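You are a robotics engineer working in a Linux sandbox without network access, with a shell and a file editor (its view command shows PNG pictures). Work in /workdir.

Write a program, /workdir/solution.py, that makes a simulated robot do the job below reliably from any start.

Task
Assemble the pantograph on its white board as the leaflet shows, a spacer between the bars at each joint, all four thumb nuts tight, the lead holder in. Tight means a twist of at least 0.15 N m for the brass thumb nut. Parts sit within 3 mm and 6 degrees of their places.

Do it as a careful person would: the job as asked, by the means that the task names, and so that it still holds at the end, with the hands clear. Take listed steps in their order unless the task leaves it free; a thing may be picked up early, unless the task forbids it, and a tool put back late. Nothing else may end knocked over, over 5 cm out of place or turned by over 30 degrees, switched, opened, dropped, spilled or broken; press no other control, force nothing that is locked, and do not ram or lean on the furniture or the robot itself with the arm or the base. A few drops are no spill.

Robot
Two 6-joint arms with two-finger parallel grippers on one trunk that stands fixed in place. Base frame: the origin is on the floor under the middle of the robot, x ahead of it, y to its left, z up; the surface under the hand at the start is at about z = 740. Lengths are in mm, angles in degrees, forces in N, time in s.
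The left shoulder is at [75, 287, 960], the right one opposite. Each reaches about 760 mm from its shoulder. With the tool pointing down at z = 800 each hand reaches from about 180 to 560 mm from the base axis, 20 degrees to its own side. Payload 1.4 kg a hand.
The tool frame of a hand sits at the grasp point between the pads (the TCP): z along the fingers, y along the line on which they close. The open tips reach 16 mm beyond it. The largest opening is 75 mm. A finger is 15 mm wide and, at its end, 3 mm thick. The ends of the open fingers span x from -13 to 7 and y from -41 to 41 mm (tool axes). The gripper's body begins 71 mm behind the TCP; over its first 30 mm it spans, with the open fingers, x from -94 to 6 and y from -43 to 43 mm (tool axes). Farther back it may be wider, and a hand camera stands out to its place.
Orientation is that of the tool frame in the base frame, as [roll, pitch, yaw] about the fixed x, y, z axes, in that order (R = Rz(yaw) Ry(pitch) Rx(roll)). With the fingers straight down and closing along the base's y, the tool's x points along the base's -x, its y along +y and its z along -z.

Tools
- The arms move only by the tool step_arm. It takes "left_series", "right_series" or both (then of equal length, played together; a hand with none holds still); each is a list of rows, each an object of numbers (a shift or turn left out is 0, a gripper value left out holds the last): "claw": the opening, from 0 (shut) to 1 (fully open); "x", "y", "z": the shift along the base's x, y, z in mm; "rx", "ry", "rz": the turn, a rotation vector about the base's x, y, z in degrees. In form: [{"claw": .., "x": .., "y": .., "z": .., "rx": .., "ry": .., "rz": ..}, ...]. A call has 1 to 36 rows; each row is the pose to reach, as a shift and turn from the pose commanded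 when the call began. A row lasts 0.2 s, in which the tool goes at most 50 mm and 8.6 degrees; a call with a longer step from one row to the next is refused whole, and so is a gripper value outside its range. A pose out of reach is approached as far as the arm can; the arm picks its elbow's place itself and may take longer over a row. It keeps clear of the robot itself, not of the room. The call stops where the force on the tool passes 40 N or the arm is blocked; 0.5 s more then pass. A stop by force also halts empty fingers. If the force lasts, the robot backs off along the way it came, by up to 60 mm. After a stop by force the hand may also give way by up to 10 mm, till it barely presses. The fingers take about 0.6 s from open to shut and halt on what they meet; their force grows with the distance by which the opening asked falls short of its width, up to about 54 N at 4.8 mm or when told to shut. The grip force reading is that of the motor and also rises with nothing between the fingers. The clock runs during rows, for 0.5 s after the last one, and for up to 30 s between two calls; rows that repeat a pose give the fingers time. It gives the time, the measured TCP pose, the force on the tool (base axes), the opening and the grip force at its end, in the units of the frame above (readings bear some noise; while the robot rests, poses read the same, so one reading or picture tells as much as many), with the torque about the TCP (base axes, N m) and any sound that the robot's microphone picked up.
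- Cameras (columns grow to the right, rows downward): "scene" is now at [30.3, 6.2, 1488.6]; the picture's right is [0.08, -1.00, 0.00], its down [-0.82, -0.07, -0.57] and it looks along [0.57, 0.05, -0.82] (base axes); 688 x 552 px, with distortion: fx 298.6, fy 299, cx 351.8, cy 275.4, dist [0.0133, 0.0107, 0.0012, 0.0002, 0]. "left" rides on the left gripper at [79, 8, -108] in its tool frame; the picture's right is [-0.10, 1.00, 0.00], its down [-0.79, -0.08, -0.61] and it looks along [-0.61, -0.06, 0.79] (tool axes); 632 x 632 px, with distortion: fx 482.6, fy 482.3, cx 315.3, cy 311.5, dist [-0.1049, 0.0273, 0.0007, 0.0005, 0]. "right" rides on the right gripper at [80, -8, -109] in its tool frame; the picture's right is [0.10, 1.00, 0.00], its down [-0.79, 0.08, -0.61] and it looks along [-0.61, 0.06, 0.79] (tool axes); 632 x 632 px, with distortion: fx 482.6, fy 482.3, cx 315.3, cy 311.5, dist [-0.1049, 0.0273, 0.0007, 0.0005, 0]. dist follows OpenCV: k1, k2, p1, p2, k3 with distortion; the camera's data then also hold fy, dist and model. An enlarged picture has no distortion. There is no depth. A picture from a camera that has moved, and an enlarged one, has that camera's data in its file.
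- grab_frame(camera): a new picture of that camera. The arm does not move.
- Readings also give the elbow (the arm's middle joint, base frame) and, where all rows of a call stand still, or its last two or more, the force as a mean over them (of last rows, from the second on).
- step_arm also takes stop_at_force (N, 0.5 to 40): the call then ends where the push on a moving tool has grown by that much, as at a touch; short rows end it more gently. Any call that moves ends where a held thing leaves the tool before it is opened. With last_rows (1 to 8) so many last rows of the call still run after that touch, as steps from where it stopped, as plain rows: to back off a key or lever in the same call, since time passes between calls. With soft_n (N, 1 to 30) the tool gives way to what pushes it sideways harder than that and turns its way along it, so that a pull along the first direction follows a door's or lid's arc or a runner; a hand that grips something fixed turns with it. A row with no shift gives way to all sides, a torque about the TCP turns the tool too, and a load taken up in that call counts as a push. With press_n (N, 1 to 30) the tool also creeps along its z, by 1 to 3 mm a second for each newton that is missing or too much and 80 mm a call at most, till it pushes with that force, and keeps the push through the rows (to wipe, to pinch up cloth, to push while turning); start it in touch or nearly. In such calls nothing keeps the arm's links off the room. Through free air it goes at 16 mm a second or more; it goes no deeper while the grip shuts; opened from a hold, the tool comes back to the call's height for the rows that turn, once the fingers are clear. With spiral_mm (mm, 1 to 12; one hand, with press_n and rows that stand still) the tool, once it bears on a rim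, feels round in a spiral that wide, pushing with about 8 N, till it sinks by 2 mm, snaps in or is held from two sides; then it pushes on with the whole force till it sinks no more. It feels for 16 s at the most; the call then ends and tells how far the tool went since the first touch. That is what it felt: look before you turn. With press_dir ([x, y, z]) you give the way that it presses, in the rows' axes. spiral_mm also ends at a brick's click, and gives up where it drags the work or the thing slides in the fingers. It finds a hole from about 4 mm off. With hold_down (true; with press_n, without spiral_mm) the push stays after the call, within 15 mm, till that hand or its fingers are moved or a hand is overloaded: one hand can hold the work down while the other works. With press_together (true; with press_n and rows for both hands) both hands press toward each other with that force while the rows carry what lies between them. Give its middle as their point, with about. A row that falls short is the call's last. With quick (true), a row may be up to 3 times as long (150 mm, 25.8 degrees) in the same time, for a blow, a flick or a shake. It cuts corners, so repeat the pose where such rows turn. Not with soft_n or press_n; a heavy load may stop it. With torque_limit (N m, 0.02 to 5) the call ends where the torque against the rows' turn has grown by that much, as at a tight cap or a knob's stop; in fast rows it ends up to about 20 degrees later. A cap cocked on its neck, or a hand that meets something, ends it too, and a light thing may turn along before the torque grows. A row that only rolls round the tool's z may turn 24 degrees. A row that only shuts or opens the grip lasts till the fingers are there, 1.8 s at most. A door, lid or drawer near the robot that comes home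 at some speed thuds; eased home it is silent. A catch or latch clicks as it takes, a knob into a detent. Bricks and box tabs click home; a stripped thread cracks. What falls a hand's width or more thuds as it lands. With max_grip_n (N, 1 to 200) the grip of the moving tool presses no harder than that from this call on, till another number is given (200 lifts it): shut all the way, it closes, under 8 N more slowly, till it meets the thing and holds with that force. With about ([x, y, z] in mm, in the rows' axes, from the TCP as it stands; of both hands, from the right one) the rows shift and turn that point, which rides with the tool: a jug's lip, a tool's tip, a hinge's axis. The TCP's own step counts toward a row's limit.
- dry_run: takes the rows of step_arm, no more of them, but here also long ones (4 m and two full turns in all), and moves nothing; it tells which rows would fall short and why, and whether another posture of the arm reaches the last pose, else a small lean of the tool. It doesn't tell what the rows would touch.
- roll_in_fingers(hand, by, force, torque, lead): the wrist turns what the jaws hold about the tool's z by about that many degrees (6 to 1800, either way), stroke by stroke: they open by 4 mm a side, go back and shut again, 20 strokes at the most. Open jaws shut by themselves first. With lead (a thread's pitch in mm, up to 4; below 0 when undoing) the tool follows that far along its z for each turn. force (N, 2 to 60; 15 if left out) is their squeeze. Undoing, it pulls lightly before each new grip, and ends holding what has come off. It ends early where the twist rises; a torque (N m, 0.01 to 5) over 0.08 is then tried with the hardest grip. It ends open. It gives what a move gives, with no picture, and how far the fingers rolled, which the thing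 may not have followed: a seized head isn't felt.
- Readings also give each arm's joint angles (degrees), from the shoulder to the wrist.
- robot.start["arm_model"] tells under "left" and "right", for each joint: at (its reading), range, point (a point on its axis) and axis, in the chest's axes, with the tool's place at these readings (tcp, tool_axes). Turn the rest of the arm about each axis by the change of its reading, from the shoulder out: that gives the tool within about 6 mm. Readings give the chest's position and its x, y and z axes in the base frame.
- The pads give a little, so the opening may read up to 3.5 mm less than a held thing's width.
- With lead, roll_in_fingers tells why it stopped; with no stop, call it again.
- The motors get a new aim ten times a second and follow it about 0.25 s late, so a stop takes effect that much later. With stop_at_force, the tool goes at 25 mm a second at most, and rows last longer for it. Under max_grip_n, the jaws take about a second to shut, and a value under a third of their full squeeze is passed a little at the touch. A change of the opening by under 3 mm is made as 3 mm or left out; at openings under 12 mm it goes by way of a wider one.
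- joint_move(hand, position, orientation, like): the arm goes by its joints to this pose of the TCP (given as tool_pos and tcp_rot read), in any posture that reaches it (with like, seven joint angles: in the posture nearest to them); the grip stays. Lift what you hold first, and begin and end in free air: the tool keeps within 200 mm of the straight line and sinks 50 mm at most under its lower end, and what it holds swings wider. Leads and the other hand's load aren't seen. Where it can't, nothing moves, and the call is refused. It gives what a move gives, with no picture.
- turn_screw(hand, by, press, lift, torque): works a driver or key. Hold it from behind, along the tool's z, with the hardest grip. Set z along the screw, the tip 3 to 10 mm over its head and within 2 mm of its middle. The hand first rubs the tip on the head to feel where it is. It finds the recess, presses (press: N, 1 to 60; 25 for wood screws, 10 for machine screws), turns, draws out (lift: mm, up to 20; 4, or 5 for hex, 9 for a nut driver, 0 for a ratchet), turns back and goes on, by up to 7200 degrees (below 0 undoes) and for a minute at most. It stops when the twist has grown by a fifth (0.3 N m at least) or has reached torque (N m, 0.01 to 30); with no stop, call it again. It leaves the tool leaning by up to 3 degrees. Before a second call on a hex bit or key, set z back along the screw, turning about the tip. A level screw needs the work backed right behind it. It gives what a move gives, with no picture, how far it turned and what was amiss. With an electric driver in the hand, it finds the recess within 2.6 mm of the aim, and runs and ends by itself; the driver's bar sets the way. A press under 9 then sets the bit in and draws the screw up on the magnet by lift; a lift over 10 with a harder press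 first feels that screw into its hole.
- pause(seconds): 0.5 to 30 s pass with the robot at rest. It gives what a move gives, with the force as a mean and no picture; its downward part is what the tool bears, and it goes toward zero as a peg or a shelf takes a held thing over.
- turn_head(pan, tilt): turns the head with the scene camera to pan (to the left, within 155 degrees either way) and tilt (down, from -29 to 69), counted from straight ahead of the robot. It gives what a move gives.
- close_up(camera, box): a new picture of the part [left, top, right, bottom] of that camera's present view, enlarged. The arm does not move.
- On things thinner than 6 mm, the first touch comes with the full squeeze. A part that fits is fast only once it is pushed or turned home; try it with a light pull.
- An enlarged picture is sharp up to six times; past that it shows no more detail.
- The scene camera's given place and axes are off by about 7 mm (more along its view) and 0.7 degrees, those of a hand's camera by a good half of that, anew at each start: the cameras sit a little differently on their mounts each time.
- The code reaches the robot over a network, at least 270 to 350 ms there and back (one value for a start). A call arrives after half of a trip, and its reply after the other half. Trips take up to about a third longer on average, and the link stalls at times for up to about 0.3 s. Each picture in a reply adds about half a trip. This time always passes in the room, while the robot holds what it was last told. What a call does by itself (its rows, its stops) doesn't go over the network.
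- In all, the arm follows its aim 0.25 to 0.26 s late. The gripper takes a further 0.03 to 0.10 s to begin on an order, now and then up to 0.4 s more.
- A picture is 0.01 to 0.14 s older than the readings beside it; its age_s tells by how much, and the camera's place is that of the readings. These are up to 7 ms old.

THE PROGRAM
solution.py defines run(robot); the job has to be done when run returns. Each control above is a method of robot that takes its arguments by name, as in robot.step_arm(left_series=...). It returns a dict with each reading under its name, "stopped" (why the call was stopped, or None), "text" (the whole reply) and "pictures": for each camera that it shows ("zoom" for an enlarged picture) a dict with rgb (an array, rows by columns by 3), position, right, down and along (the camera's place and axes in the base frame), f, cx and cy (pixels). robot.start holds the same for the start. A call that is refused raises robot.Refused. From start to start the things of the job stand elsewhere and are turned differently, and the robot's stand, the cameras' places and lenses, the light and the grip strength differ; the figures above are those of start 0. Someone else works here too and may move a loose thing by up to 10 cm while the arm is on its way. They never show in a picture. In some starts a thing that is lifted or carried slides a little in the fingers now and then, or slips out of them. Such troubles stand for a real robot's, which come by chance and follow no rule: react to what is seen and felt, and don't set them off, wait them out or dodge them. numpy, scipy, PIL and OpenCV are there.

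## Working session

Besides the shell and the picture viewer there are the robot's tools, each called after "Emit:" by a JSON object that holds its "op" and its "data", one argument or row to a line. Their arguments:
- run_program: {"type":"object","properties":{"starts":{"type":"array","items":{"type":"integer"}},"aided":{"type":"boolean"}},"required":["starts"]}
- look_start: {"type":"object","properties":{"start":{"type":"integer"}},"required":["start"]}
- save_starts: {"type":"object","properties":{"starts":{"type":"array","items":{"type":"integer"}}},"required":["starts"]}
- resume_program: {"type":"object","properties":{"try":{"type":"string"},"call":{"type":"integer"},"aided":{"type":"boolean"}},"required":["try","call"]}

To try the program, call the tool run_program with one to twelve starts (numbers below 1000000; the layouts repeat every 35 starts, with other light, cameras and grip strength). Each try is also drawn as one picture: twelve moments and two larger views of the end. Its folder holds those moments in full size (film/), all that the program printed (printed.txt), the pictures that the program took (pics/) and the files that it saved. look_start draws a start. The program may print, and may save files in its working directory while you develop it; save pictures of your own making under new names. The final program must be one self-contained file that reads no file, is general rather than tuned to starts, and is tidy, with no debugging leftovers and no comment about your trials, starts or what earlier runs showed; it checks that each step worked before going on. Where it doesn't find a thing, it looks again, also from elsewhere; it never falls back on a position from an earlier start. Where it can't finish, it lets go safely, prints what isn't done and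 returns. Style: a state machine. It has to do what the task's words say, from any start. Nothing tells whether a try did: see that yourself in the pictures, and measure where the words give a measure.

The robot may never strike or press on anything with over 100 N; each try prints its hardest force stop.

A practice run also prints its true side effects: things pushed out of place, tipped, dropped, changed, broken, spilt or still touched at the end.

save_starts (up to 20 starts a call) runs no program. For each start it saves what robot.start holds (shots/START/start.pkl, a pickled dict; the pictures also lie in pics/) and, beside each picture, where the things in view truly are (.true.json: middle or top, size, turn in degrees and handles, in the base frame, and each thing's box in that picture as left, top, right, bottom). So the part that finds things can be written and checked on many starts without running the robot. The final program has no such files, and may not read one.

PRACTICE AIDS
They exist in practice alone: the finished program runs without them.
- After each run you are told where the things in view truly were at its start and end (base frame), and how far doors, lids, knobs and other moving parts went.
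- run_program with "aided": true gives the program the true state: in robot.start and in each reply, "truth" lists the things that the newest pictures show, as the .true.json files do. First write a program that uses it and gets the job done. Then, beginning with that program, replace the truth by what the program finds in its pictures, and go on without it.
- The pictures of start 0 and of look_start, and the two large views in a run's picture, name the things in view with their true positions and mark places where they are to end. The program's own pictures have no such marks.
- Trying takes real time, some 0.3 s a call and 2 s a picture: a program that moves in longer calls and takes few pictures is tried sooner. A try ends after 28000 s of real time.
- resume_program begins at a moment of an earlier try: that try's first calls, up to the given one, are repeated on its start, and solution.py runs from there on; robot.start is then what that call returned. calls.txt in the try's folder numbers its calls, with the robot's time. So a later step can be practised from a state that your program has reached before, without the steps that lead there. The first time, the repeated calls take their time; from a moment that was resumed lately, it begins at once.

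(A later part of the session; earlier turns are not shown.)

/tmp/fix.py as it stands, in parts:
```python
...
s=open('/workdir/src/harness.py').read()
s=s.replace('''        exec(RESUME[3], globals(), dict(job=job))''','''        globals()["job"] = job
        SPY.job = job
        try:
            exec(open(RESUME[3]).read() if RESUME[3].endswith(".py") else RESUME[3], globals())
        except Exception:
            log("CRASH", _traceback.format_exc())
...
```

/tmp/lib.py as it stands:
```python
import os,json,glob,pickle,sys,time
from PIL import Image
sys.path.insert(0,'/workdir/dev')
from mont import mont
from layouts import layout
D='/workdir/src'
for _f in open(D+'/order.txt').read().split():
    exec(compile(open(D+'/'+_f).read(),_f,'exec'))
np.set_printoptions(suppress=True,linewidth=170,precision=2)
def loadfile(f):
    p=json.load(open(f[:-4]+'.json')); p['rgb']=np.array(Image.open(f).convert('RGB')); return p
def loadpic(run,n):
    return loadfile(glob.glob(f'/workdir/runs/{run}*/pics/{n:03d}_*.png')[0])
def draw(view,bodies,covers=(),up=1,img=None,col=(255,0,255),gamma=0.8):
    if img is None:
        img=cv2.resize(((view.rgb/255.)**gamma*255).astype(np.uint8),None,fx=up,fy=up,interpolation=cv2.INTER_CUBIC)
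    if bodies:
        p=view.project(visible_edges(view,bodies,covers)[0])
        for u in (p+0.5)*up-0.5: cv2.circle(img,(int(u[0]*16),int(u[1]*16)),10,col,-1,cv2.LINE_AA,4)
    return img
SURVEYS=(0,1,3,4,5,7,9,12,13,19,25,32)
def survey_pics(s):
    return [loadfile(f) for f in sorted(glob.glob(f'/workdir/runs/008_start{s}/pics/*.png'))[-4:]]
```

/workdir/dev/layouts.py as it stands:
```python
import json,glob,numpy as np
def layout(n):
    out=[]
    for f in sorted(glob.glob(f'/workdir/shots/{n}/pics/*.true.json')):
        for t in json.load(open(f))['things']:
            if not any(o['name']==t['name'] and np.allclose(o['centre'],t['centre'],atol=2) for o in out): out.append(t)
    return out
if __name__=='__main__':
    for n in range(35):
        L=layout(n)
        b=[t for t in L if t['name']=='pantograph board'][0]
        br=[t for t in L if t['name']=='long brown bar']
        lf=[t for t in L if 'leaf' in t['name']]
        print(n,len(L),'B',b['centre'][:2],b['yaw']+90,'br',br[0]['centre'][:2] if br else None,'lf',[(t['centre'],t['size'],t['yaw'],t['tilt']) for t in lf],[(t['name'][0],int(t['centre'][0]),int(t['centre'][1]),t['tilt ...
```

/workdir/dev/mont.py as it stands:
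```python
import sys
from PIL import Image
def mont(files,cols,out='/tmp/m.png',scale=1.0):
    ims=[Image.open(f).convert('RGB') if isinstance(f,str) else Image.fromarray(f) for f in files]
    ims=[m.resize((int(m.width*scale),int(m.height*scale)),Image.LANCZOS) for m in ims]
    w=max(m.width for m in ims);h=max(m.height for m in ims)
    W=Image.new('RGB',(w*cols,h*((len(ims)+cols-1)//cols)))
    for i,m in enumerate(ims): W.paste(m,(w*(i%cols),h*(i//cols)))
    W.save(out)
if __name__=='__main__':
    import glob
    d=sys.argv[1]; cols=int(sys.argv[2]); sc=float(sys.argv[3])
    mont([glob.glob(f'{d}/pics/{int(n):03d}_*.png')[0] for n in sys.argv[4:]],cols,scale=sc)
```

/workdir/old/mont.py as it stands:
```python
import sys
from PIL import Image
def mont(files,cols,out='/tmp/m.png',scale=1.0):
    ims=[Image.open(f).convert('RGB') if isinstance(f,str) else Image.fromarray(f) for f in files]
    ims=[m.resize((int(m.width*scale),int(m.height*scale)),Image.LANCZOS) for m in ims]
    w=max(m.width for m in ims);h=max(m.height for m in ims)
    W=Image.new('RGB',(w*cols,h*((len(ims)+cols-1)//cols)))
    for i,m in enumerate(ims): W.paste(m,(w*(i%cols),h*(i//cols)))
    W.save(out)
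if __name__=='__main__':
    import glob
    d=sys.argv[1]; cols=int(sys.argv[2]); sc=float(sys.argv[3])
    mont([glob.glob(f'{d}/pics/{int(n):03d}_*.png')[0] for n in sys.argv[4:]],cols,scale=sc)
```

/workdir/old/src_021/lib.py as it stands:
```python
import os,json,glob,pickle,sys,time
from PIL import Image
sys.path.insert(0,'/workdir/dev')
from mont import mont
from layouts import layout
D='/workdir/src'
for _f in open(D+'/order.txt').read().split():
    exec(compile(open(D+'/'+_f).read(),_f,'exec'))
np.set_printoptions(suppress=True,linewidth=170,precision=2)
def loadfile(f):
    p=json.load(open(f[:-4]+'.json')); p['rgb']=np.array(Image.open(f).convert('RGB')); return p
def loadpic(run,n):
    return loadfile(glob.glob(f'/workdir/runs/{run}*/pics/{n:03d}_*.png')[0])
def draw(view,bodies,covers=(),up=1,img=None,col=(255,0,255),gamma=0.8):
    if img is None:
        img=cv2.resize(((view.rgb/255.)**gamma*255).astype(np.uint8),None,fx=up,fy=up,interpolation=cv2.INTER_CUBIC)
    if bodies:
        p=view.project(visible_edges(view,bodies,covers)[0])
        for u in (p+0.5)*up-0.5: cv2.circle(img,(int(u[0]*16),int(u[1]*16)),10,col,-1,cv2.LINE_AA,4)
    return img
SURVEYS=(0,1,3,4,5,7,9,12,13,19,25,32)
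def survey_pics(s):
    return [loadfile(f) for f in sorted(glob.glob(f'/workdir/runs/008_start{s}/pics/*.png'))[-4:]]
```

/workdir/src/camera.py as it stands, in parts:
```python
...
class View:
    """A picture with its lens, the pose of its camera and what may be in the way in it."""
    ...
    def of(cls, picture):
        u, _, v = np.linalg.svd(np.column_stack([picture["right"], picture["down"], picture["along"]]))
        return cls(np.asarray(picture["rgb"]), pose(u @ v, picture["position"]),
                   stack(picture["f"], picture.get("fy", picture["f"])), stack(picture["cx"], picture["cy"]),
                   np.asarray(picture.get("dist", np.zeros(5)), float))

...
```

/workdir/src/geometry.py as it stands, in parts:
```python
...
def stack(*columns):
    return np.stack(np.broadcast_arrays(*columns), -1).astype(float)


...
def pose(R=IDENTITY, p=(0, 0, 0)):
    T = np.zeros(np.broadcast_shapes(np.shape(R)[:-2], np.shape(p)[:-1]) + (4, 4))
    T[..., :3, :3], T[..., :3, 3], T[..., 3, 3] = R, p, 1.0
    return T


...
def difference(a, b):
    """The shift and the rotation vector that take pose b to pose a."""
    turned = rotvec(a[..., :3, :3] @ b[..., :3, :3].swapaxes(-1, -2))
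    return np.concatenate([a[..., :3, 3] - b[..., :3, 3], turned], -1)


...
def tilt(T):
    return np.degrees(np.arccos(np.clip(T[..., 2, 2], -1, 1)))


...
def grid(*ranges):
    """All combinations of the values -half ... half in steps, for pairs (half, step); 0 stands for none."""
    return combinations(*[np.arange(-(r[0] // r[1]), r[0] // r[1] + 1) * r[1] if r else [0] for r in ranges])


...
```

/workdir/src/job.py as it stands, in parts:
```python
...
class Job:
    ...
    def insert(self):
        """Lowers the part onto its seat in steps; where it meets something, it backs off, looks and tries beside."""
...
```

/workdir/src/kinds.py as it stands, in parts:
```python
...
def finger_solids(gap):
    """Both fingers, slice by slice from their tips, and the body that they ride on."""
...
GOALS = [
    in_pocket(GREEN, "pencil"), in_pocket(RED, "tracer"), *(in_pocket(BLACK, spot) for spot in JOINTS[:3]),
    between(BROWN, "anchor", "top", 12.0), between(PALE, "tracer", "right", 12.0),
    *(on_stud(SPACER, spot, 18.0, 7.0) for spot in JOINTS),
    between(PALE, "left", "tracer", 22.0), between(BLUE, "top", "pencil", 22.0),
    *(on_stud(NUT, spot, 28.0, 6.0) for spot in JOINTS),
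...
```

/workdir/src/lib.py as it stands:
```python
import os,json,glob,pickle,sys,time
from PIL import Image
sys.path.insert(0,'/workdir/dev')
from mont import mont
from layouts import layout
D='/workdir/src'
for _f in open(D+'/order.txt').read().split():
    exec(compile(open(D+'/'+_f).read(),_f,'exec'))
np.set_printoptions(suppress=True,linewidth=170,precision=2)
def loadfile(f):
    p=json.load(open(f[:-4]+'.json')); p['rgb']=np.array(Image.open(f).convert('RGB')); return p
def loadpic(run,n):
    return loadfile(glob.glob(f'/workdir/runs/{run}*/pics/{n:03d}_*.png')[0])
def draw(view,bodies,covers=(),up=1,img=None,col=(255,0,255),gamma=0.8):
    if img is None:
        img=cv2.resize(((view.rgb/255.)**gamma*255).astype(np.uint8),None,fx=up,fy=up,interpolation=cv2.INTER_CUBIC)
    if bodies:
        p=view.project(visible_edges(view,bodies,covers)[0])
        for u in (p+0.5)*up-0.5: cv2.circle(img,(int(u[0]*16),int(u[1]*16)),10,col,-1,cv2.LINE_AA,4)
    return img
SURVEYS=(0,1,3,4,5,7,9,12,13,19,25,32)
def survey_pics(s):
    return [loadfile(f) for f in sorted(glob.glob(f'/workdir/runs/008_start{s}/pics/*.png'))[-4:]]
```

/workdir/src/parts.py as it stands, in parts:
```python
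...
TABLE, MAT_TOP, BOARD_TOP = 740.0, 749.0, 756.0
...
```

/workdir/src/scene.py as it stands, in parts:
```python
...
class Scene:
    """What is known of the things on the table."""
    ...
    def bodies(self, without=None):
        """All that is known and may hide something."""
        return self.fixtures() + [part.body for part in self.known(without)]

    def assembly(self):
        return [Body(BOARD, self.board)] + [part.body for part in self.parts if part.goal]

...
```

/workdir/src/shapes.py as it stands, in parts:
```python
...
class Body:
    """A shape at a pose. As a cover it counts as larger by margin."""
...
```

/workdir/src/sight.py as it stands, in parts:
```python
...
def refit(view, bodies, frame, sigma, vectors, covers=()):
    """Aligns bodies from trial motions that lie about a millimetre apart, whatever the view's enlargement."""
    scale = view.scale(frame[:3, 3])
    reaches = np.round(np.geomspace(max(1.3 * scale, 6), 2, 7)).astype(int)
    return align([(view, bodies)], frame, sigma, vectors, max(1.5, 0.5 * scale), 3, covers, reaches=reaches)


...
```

```bash
cd /workdir/src; cat >> lib.py <<'EOF'
class FakeArm:
    def __init__(s,c):
        s.c=c; s.pose=c['pose']; s.gap=c['gap']; s.hand=c['hand']; s.load=None
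    @property
    def carried(s): return Body(s.load.shape,s.pose@s.load.pose)
    def look(s,*a):
        v=View.of(loadfile(s.c['file'])); v.camera=s.c['camera']; v.covers=[Body(finger_solids(round(s.gap)),s.pose,1.0)]
        return v
def case(c):
    sc=Scene(None); sc.board=c['board']; sc.mats={globals()[k]:T for k,T in c['mats'].items()}; sc.leaflet=c['leaflet']; sc.front=c['front']; sc.greys=c['greys']
    for p,(T,g) in zip(sc.parts,c['parts']): p.pose=T; p.goal=None if g is None else GOALS[g]
    arm=FakeArm(c); part=None if c['part'] is None else sc.parts[c['part']]
    if c['load'] is not None: arm.load=Body(part.kind.shape,c['load'])
    return sc,arm,part
def cases(run): return pickle.load(open(glob.glob(f'/workdir/cases/{run}*.pkl')[0],'rb'))
def log(*a): pass
def overlay(*a,**k): pass
def versus(*a): return ''
EOF
cat > t_board.py <<'EOF'
import sys; sys.path.insert(0,'/workdir/src')
import lib
from lib import *
np.set_printoptions(precision=1)
for run in sys.argv[1:]:
  last=None
  for c in cases(run):
    if c['by']!='sight_board' or c['state']!='INSERT': continue
    sc,arm,part=case(c); seat=GOALS[c['goal']].seat
    if c['goal']!=last: ref=sc.board; print(GOALS[c['goal']].name,c['hand'],round(180-tilt(arm.pose)))
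    last=c['goal']
    view,covers=arm.look(),sc.bodies()+([arm.carried] if arm.load else [])
    out=[]
    for sigma in ([4,4,2,.3,.3,1.5],[4,4,.15,.03,.03,1.5],[4,4,.05,.01,.01,1.5]):
        fit=refit(view,sc.assembly(),pose(p=stack(*arm.pose[:2,3],BOARD_TOP)),sigma,grid((8,1),(8,1),0,0,0,(2,.5)),covers)
        d=difference(fit.motion@sc.board@seat,ref@seat); out.append(f'{d} {fit.support:.2f}')
    print('  ',c['call'],round(arm.pose[2,3]),*out,sep=' | ',flush=True)
EOF
python3 t_board.py 021_start31 > /tmp/b31.txt & python3 t_board.py 021_start23 > /tmp/b23.txt; wait; cat /tmp/b31.txt /tmp/b23.txt
```

```text
green pencil socket in the pencil pocket right 0
   | 64 | 852 | [-1.1  1.5  0.   0.   0.   0. ] 0.90 | [-1.1  1.5  0.   0.  -0.   0. ] 0.90 | [-1.1  1.5  0.   0.  -0.  -0. ] 0.90
   | 67 | 811 | [-1.8  1.7 -0.5 -0.   0.   0.1] 0.97 | [-1.8  1.8 -0.4 -0.   0.   0.1] 0.97 | [-1.9  1.8 -0.  -0.   0.   0.1] 0.94
red tracer pivot in the tracer pocket right 7
   | 88 | 844 | [ 2.3 -2.6 -0.2 -0.1 -0.1 -0.2] 0.93 | [ 2.3 -2.6 -0.1 -0.  -0.  -0.2] 0.93 | [ 2.3 -2.7 -0.  -0.  -0.  -0.2] 0.93
   | 91 | 803 | [ 2.6 -3.  -0.1 -0.1 -0.1 -0.2] 0.96 | [ 2.6 -3.  -0.  -0.  -0.  -0.2] 0.97 | [ 2.6 -3.   0.  -0.  -0.  -0.2] 0.97
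   | 98 | 797 | [ 1.7 -1.3  0.3  0.1 -0.  -0. ] 0.98 | [ 1.7 -1.3  0.3  0.  -0.  -0. ] 0.97 | [ 1.7 -1.1  0.1  0.  -0.  -0. ] 0.97
black pivot in the top pocket left 30
   | 118 | 838 | [ 2.   1.   0.1 -0.  -0.1 -0. ] 1.00 | [ 2.   1.   0.1 -0.  -0.   0. ] 1.00 | [ 2.1  1.   0.  -0.  -0.   0. ] 1.00
   | 121 | 800 | [ 5.3  0.  -2.5  0.2 -0.9  0.1] 0.94 | [ 1.8  1.1 -0.1  0.   0.  -0.1] 0.96 | [ 1.7  1.1 -0.   0.   0.  -0.1] 0.96
   | 127 | 792 | [ 1.5  1.1  0.4  0.   0.1 -0.1] 0.98 | [ 2.   1.   0.1  0.  -0.  -0.1] 0.98 | [ 2.1  1.   0.   0.  -0.  -0.1] 0.98
   | 137 | 793 | [ 1.8  0.5  0.7 -0.   0.1 -0. ] 0.99 | [ 2.6  0.4  0.2  0.  -0.   0. ] 0.99 | [ 2.9  0.4  0.   0.  -0.   0. ] 0.99
   | 142 | 793 | [ 1.9  0.9  0.8 -0.   0.1 -0.1] 0.99 | [ 2.9  0.8  0.2 -0.  -0.  -0. ] 0.99 | [ 3.2  0.8  0.  -0.  -0.  -0. ] 0.99
   | 152 | 793 | [ 1.9  0.8  0.7 -0.   0.1  0. ] 0.99 | [ 2.7  0.7  0.2 -0.  -0.   0. ] 0.99 | [ 2.9  0.7  0.  -0.  -0.   0. ] 0.99
   | 158 | 793 | [ 0.7  0.4  1.5  0.   0.3 -0. ] 1.00 | [ 2.5  0.   0.2 -0.  -0.  -0. ] 0.98 | [ 2.8  0.   0.  -0.  -0.  -0. ] 0.98
   | 165 | 795 | [ 1.1 -0.8  0.7  0.   0.  -0.2] 0.99 | [ 2.  -0.9  0.2  0.  -0.  -0.2] 0.98 | [ 2.3 -0.9  0.   0.  -0.  -0.2] 0.99
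   | 170 | 794 | [ 2.3  0.1  0.4  0.1 -0.   0.2] 0.95 | [ 2.8  0.   0.1  0.  -0.   0. ] 0.95 | [ 3.  0.  0. -0. -0.  0.] 0.95
black pivot in the left pocket left 30
   | 186 | 841 | [-1.2  0.9 -0.3  0.1 -0.  -0.1] 0.94 | [-1.2  1.  -0.2  0.   0.  -0.1] 0.94 | [-1.4  0.9 -0.1  0.   0.  -0.1] 0.93
   | 189 | 803 | [-1.2  0.4 -0.1  0.1 -0.  -0.2] 0.96 | [-1.2  0.5 -0.1  0.1 -0.  -0.2] 0.96 | [-1.4  0.5 -0.   0.   0.  -0.2] 0.96
black pivot in the right pocket right 9
   | 211 | 847 | [-2.   1.7 -0.1 -0.   0.1 -0.2] 0.88 | [-2.1  1.7 -0.1  0.   0.  -0.1] 0.88 | [-2.1  1.7 -0.   0.   0.  -0.1] 0.89
   | 214 | 808 | [-1.2  0.8  0.1  0.1  0.2 -0.2] 0.93 | [-1.2  0.8 -0.1  0.   0.  -0.2] 0.93 | [-1.2  0.8 -0.   0.   0.  -0.2] 0.93
   | 243 | 841 | [-1.1 -1.5 -0.   0.   0.1 -0.1] 0.93 | [-1.1 -1.5 -0.1  0.   0.  -0.1] 0.93 | [-1.2 -1.5 -0.   0.   0.  -0.1] 0.93
   | 246 | 801 | [-1.2 -1.8  0.   0.1  0.  -0.1] 0.85 | [-1.1 -1.8 -0.   0.   0.  -0.1] 0.84 | [-1.2 -1.7 -0.   0.   0.  -0.1] 0.84
   | 272 | 842 | [-1.2 -1.8 -0.2  0.   0.  -0.1] 0.90 | [-1.2 -1.8 -0.2  0.   0.  -0.1] 0.90 | [-1.3 -1.7 -0.1  0.   0.  -0.1] 0.90
   | 275 | 802 | [-0.7 -1.1  0.1  0.  -0.  -0. ] 0.88 | [-0.6 -1.1  0.1 -0.  -0.  -0. ] 0.88 | [-0.6 -1.2  0.  -0.  -0.  -0. ] 0.88
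   | 304 | 843 | [-0.9 -1.3  0.1 -0.   0.1 -0.1] 0.92 | [-0.9 -1.4  0.  -0.   0.  -0.1] 0.91 | [-0.9 -1.4 -0.  -0.   0.  -0.1] 0.91
   | 307 | 802 | [-1.  -1.8 -0.1 -0.   0.  -0.1] 0.87 | [-1.  -1.8 -0.  -0.   0.  -0.1] 0.87 | [-1.  -1.8 -0.   0.   0.  -0.1] 0.86
   | 335 | 841 | [-1.1 -1.6 -0.2  0.1  0.  -0.1] 0.92 | [-1.1 -1.5 -0.2  0.   0.  -0.2] 0.91 | [-1.2 -1.5 -0.1  0.   0.  -0.1] 0.92
   | 338 | 801 | [-0.8 -1.3  0.2  0.   0.  -0. ] 0.87 | [-0.7 -1.3  0.2 -0.  -0.   0. ] 0.87 | [-0.7 -1.4  0.1 -0.  -0.   0. ] 0.86
   | 365 | 843 | [-1.3 -1.7  0.2  0.   0.  -0.1] 0.92 | [-1.3 -1.7  0.1  0.   0.  -0.1] 0.92 | [-1.2 -1.7  0.  -0.  -0.  -0.1] 0.92
   | 368 | 801 | [-1.1 -1.7  0.1  0.   0.  -0.1] 0.86 | [-1.1 -1.7  0.   0.   0.  -0.1] 0.86 | [-1.  -1.7  0.   0.  -0.  -0.1] 0.86
   | 432 | 844 | [-0.5 -0.5  0.1 -0.1  0.1 -0.1] 0.92 | [-0.6 -0.6  0.1 -0.   0.  -0. ] 0.90 | [-0.5 -0.6  0.  -0.  -0.  -0. ] 0.90
   | 435 | 804 | [-0.5 -0.9 -0.  -0.   0.   0. ] 0.86 | [-0.5 -1.  -0.1 -0.   0.   0. ] 0.86 | [-0.6 -0.9 -0.   0.   0.   0. ] 0.86
   | 462 | 842 | [-1.1 -1.7 -0.   0.   0.  -0.1] 0.92 | [-1.1 -1.8 -0.1  0.   0.  -0.1] 0.93 | [-1.1 -1.8 -0.   0.   0.  -0.1] 0.93
   | 465 | 802 | [-1.  -1.5 -0.1  0.1  0.  -0.1] 0.85 | [-1.  -1.4 -0.1  0.   0.  -0.1] 0.85 | [-1.  -1.4 -0.   0.   0.  -0.1] 0.84
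   | 491 | 843 | [-1.2 -1.5 -0.1  0.   0.  -0.1] 0.92 | [-1.2 -1.5 -0.1  0.   0.  -0.1] 0.92 | [-1.2 -1.5 -0.1  0.   0.  -0.1] 0.92
   | 494 | 802 | [-0.6 -2.1 -0.4  0.3 -0.1  0.3] 0.88 | [-0.9 -1.4  0.   0.  -0.  -0.1] 0.86 | [-0.8 -1.5  0.   0.  -0.  -0.1] 0.86
   | 521 | 842 | [-0.8 -1.1  0.3  0.  -0.1 -0.1] 0.91 | [-0.7 -1.1  0.3 -0.  -0.  -0.1] 0.92 | [-0.5 -1.2  0.1 -0.  -0.  -0.1] 0.91
   | 524 | 803 | [-0.6 -1.2 -0.1  0.1 -0.  -0. ] 0.87 | [-0.6 -1.1 -0.1  0.  -0.  -0.1] 0.88 | [-0.6 -1.  -0.   0.   0.  -0.1] 0.87
long brown bar from anchor to top left 0
   | 544 | 827 | [-0.6  0.7  0.  -0.1 -0.   0.1] 0.87 | [-0.6  0.7  0.1 -0.  -0.   0.1] 0.87 | [-0.6  0.7  0.  -0.  -0.   0.1] 0.89
short pale bar from tracer to right left 1
   | 569 | 826 | [-0.3  0.8 -0.2 -0.4 -0.1 -0. ] 0.82 | [-0.4  0.6 -0.1 -0.   0.   0. ] 0.88 | [-0.4  0.5 -0.  -0.   0.   0. ] 0.88
spacer on the top joint left 20
   | 594 | 829 | [ 0.7 -0.3  1.  -0.1 -0.1 -0.2] 0.87 | [ 1.1 -0.5  0.6 -0.1  0.  -0.2] 0.88 | [ 1.6 -0.6  0.1 -0.  -0.  -0.1] 0.78
spacer on the left joint left 29
   | 616 | 827 | [ 0.8  0.9 -0.1  0.1 -0.1  0.1] 0.90 | [ 0.7  0.9  0.   0.  -0.   0.2] 0.90 | [ 0.7  0.9  0.   0.  -0.   0.2] 0.90
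spacer on the right joint right 20
   | 636 | 829 | [-2.1 -2.   0.  -0.2  0.1 -0.2] 0.84 | [-2.  -1.9 -0.2 -0.1  0.  -0.2] 0.85 | [-2.  -2.  -0.1 -0.   0.  -0.2] 0.85
   | 645 | 808 | [ 0.2  0.5 -1.6 -0.   0.2  0.6] 0.78 | [-2.1 -1.8 -0.6 -0.   0.  -0. ] 0.65 | [-2.8 -2.  -0.2 -0.   0.  -0.1] 0.60
   | 676 | 832 | [-1.7 -2.3 -0.1 -0.1  0.  -0.1] 0.59 | [-1.7 -2.4 -0.2 -0.   0.  -0.1] 0.61 | [-1.8 -2.5 -0.1 -0.   0.  -0. ] 0.60
   | 715 | 828 | [ 0.1 -0.4 -0.5 -0.7  0.3 -0.3] 0.56 | [-0.6 -1.5 -0.1  0.  -0.   0.2] 0.51 | [-0.6 -1.4 -0.   0.  -0.   0.2] 0.51
spacer on the tracer joint left 0
   | 747 | 829 | [-1.3 -1.5  0.6 -0.1  0.1  0.4] 0.60 | [-1.3 -1.6  0.3 -0.  -0.   0.5] 0.60 | [-1.2 -1.5  0.1  0.  -0.   0.5] 0.60
   | 804 | 828 | [-1.4 -1.5  0.5 -0.1  0.2  0.5] 0.64 | [-1.4 -1.6  0.2  0.   0.   0.5] 0.64 | [-1.3 -1.5  0.1  0.   0.   0.4] 0.65
short pale bar from left to tracer left 0
   | 828 | 824 | [ 0.5 -0.7  0.6 -0.2  0.2 -0.2] 0.59 | [ 0.4 -0.6  0.3 -0.   0.  -0.2] 0.59 | [ 0.7 -0.5  0.  -0.  -0.  -0.2] 0.54
long blue bar from top to pencil left 0
   | 854 | 823 | [ 0.6  1.  -0.4 -0.1 -0.   0. ] 0.79 | [ 0.9  0.9 -0.3 -0.   0.   0.1] 0.81 | [ 1.1  1.  -0.1 -0.   0.   0.1] 0.69
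thumb nut on the top joint left 10
   | 880 | 832 | [-0.   0.   0.9  0.1 -0.1  0.1] 0.86 | [ 0.5 -0.   0.3  0.  -0.1  0. ] 0.87 | [ 0.7 -0.   0.  -0.  -0.   0. ] 0.87
green pencil socket in the pencil pocket right 1
   | 64 | 838 | [-0.2  0.5  0.3 -0.1 -0.1  0.2] 0.79 | [-0.3  0.6  0.  -0.  -0.   0.2] 0.78 | [-0.3  0.6  0.  -0.   0.   0.2] 0.78
   | 67 | 799 | [ 0.   0.1 -0.7 -0.1  0.1  0.1] 0.92 | [ 0.2 -0.1 -0.1 -0.   0.   0.1] 0.77 | [ 0.2 -0.2 -0.  -0.   0.   0.1] 0.73
red tracer pivot in the tracer pocket right 28
   | 85 | 840 | [-1.   1.2  0.1 -0.  -0.1  0.1] 0.86 | [-1.   1.2  0.2 -0.  -0.   0.2] 0.87 | [-0.9  1.3  0.1  0.  -0.   0.2] 0.87
   | 88 | 803 | [ 0.5 -0.4 -0.5 -0.1  0.  -0.1] 0.86 | [ 0.5 -0.6 -0.4 -0.   0.  -0.1] 0.85 | [ 0.4 -0.9 -0.1 -0.   0.  -0.1] 0.81
   | 98 | 796 | [ 0.1  1.3  0.1 -0.1 -0.   0. ] 0.83 | [ 0.1  1.2  0.1 -0.  -0.   0.1] 0.83 | [ 0.1  1.3  0.   0.  -0.   0.1] 0.84
black pivot in the top pocket right 40
   | 116 | 844 | [-0.4 -1.1 -0.9  0.1 -0.   0.1] 0.99 | [-1.2 -1.5 -0.2 -0.   0.  -0. ] 0.99 | [-1.4 -1.6 -0.1 -0.   0.  -0. ] 0.99
   | 119 | 802 | [ 0.6 -2.6 -0.9  0.1  0.2 -0. ] 0.98 | [-0.5 -3.  -0.3 -0.   0.  -0.3] 0.98 | [-1.  -3.3 -0.1 -0.   0.  -0.3] 0.95
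black pivot in the left pocket right 41
   | 137 | 844 | [-0.7  0.1  0.1 -0.1 -0.  -0.1] 0.86 | [-0.6  0.1  0.1 -0.  -0.  -0.1] 0.86 | [-0.5  0.2  0.  -0.  -0.  -0.1] 0.86
   | 140 | 806 | [-1.1  0.7 -0.4 -0.1  0.1 -0. ] 0.91 | [-1.   0.7 -0.5 -0.   0.  -0. ] 0.93 | [-1.7  0.1 -0.2 -0.   0.   0.2] 0.92
black pivot in the right pocket right 43
   | 161 | 841 | [ 0.   2.7  0.3  0.1 -0.   0.2] 0.89 | [ 0.1  2.8  0.3  0.1 -0.   0.1] 0.91 | [ 0.3  2.9  0.1  0.  -0.   0.1] 0.90
   | 164 | 803 | [-0.   2.7 -0.6 -0.1  0.   0. ] 0.94 | [-0.2  2.6 -0.5 -0.   0.   0.1] 0.91 | [-0.6  2.6 -0.2 -0.   0.   0.1] 0.84
long brown bar from anchor to top left 20
   | 187 | 827 | [-2.   0.1 -0.9 -0.   0.1 -0.2] 0.88 | [-2.2  0.1 -0.7  0.   0.  -0.2] 0.89 | [-3.6  0.1 -0.1  0.   0.  -0.3] 0.72
   | 198 | 813 | [-1.4  0.5 -0.3  0.   0.  -0.1] 0.88 | [-1.5  0.6 -0.3  0.   0.  -0.1] 0.88 | [-1.5  0.6 -0.1  0.   0.  -0.1] 0.87
short pale bar from tracer to right left 20
   | 226 | 826 | [ 0.1 -0.6 -0.4  0.1  0.1  0.1] 0.87 | [ 0.1 -0.5 -0.4  0.   0.   0.1] 0.83 | [ 0.  -0.6 -0.1  0.   0.   0.1] 0.84
spacer on the top joint right 40
   | 252 | 831 | [ 1.   0.6 -0.9 -0.1  0.3  0. ] 0.97 | [ 0.3  0.7 -0.6 -0.1  0.1 -0.1] 0.97 | [-0.5  0.5 -0.1 -0.   0.   0. ] 0.79
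spacer on the left joint right 29
   | 274 | 831 | [ 0.2  0.1 -0.2 -0.1 -0.1 -0.1] 0.89 | [ 0.3 -0.  -0.2 -0.1 -0.  -0. ] 0.89 | [ 0.2 -0.1 -0.1 -0.   0.  -0. ] 0.89
spacer on the right joint right 20
   | 298 | 832 | [ 0.1 -0.5 -0.1 -0.1  0.3  0.1] 0.74 | [ 0.1 -0.4 -0.2 -0.   0.1 -0. ] 0.73 | [ 0.1 -0.4 -0.1 -0.   0.  -0. ] 0.69
spacer on the tracer joint right 10
   | 318 | 829 | [-0.3  0.3  0.8 -0.7  0.2 -0. ] 0.81 | [-0.   0.3  0.  -0.1 -0.   0.1] 0.77 | [ 0.   0.3  0.  -0.  -0.   0.2] 0.74
   | 328 | 818 | [-0.5  0.7  0.9 -0.6  0.2  0. ] 0.81 | [-0.1  0.7  0.1 -0.  -0.   0.3] 0.77 | [ 0.1  0.7  0.  -0.  -0.   0.4] 0.74
short pale bar from left to tracer left 28
   | 350 | 827 | [ 1.   0.2 -0.6 -0.2  0.1 -0.2] 0.79 | [ 1.   0.3 -0.4  0.   0.  -0.2] 0.80 | [ 0.6  0.1 -0.1 -0.   0.  -0.1] 0.74
long blue bar from top to pencil right 39
   | 395 | 828 | [ 1.9 -0.4 -0.1  0.  -0.1 -0.2] 0.84 | [ 1.8 -0.4 -0.1 -0.  -0.  -0.2] 0.85 | [ 1.8 -0.5 -0.  -0.  -0.  -0.2] 0.84
   | 404 | 816 | [ 1.2  1.7  0.1  0.1 -0.1  0.2] 0.81 | [ 1.2  1.7  0.2  0.  -0.   0.2] 0.81 | [ 1.3  1.8  0.1  0.  -0.   0.2] 0.82
thumb nut on the top joint right 40
   | 434 | 833 | [-0.7 -2.1 -0.6 -0.1 -0.1 -0.2] 0.96 | [-0.9 -2.1 -0.5 -0.1 -0.  -0.1] 0.96 | [-1.6 -2.3 -0.  -0.  -0.   0. ] 0.84
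```

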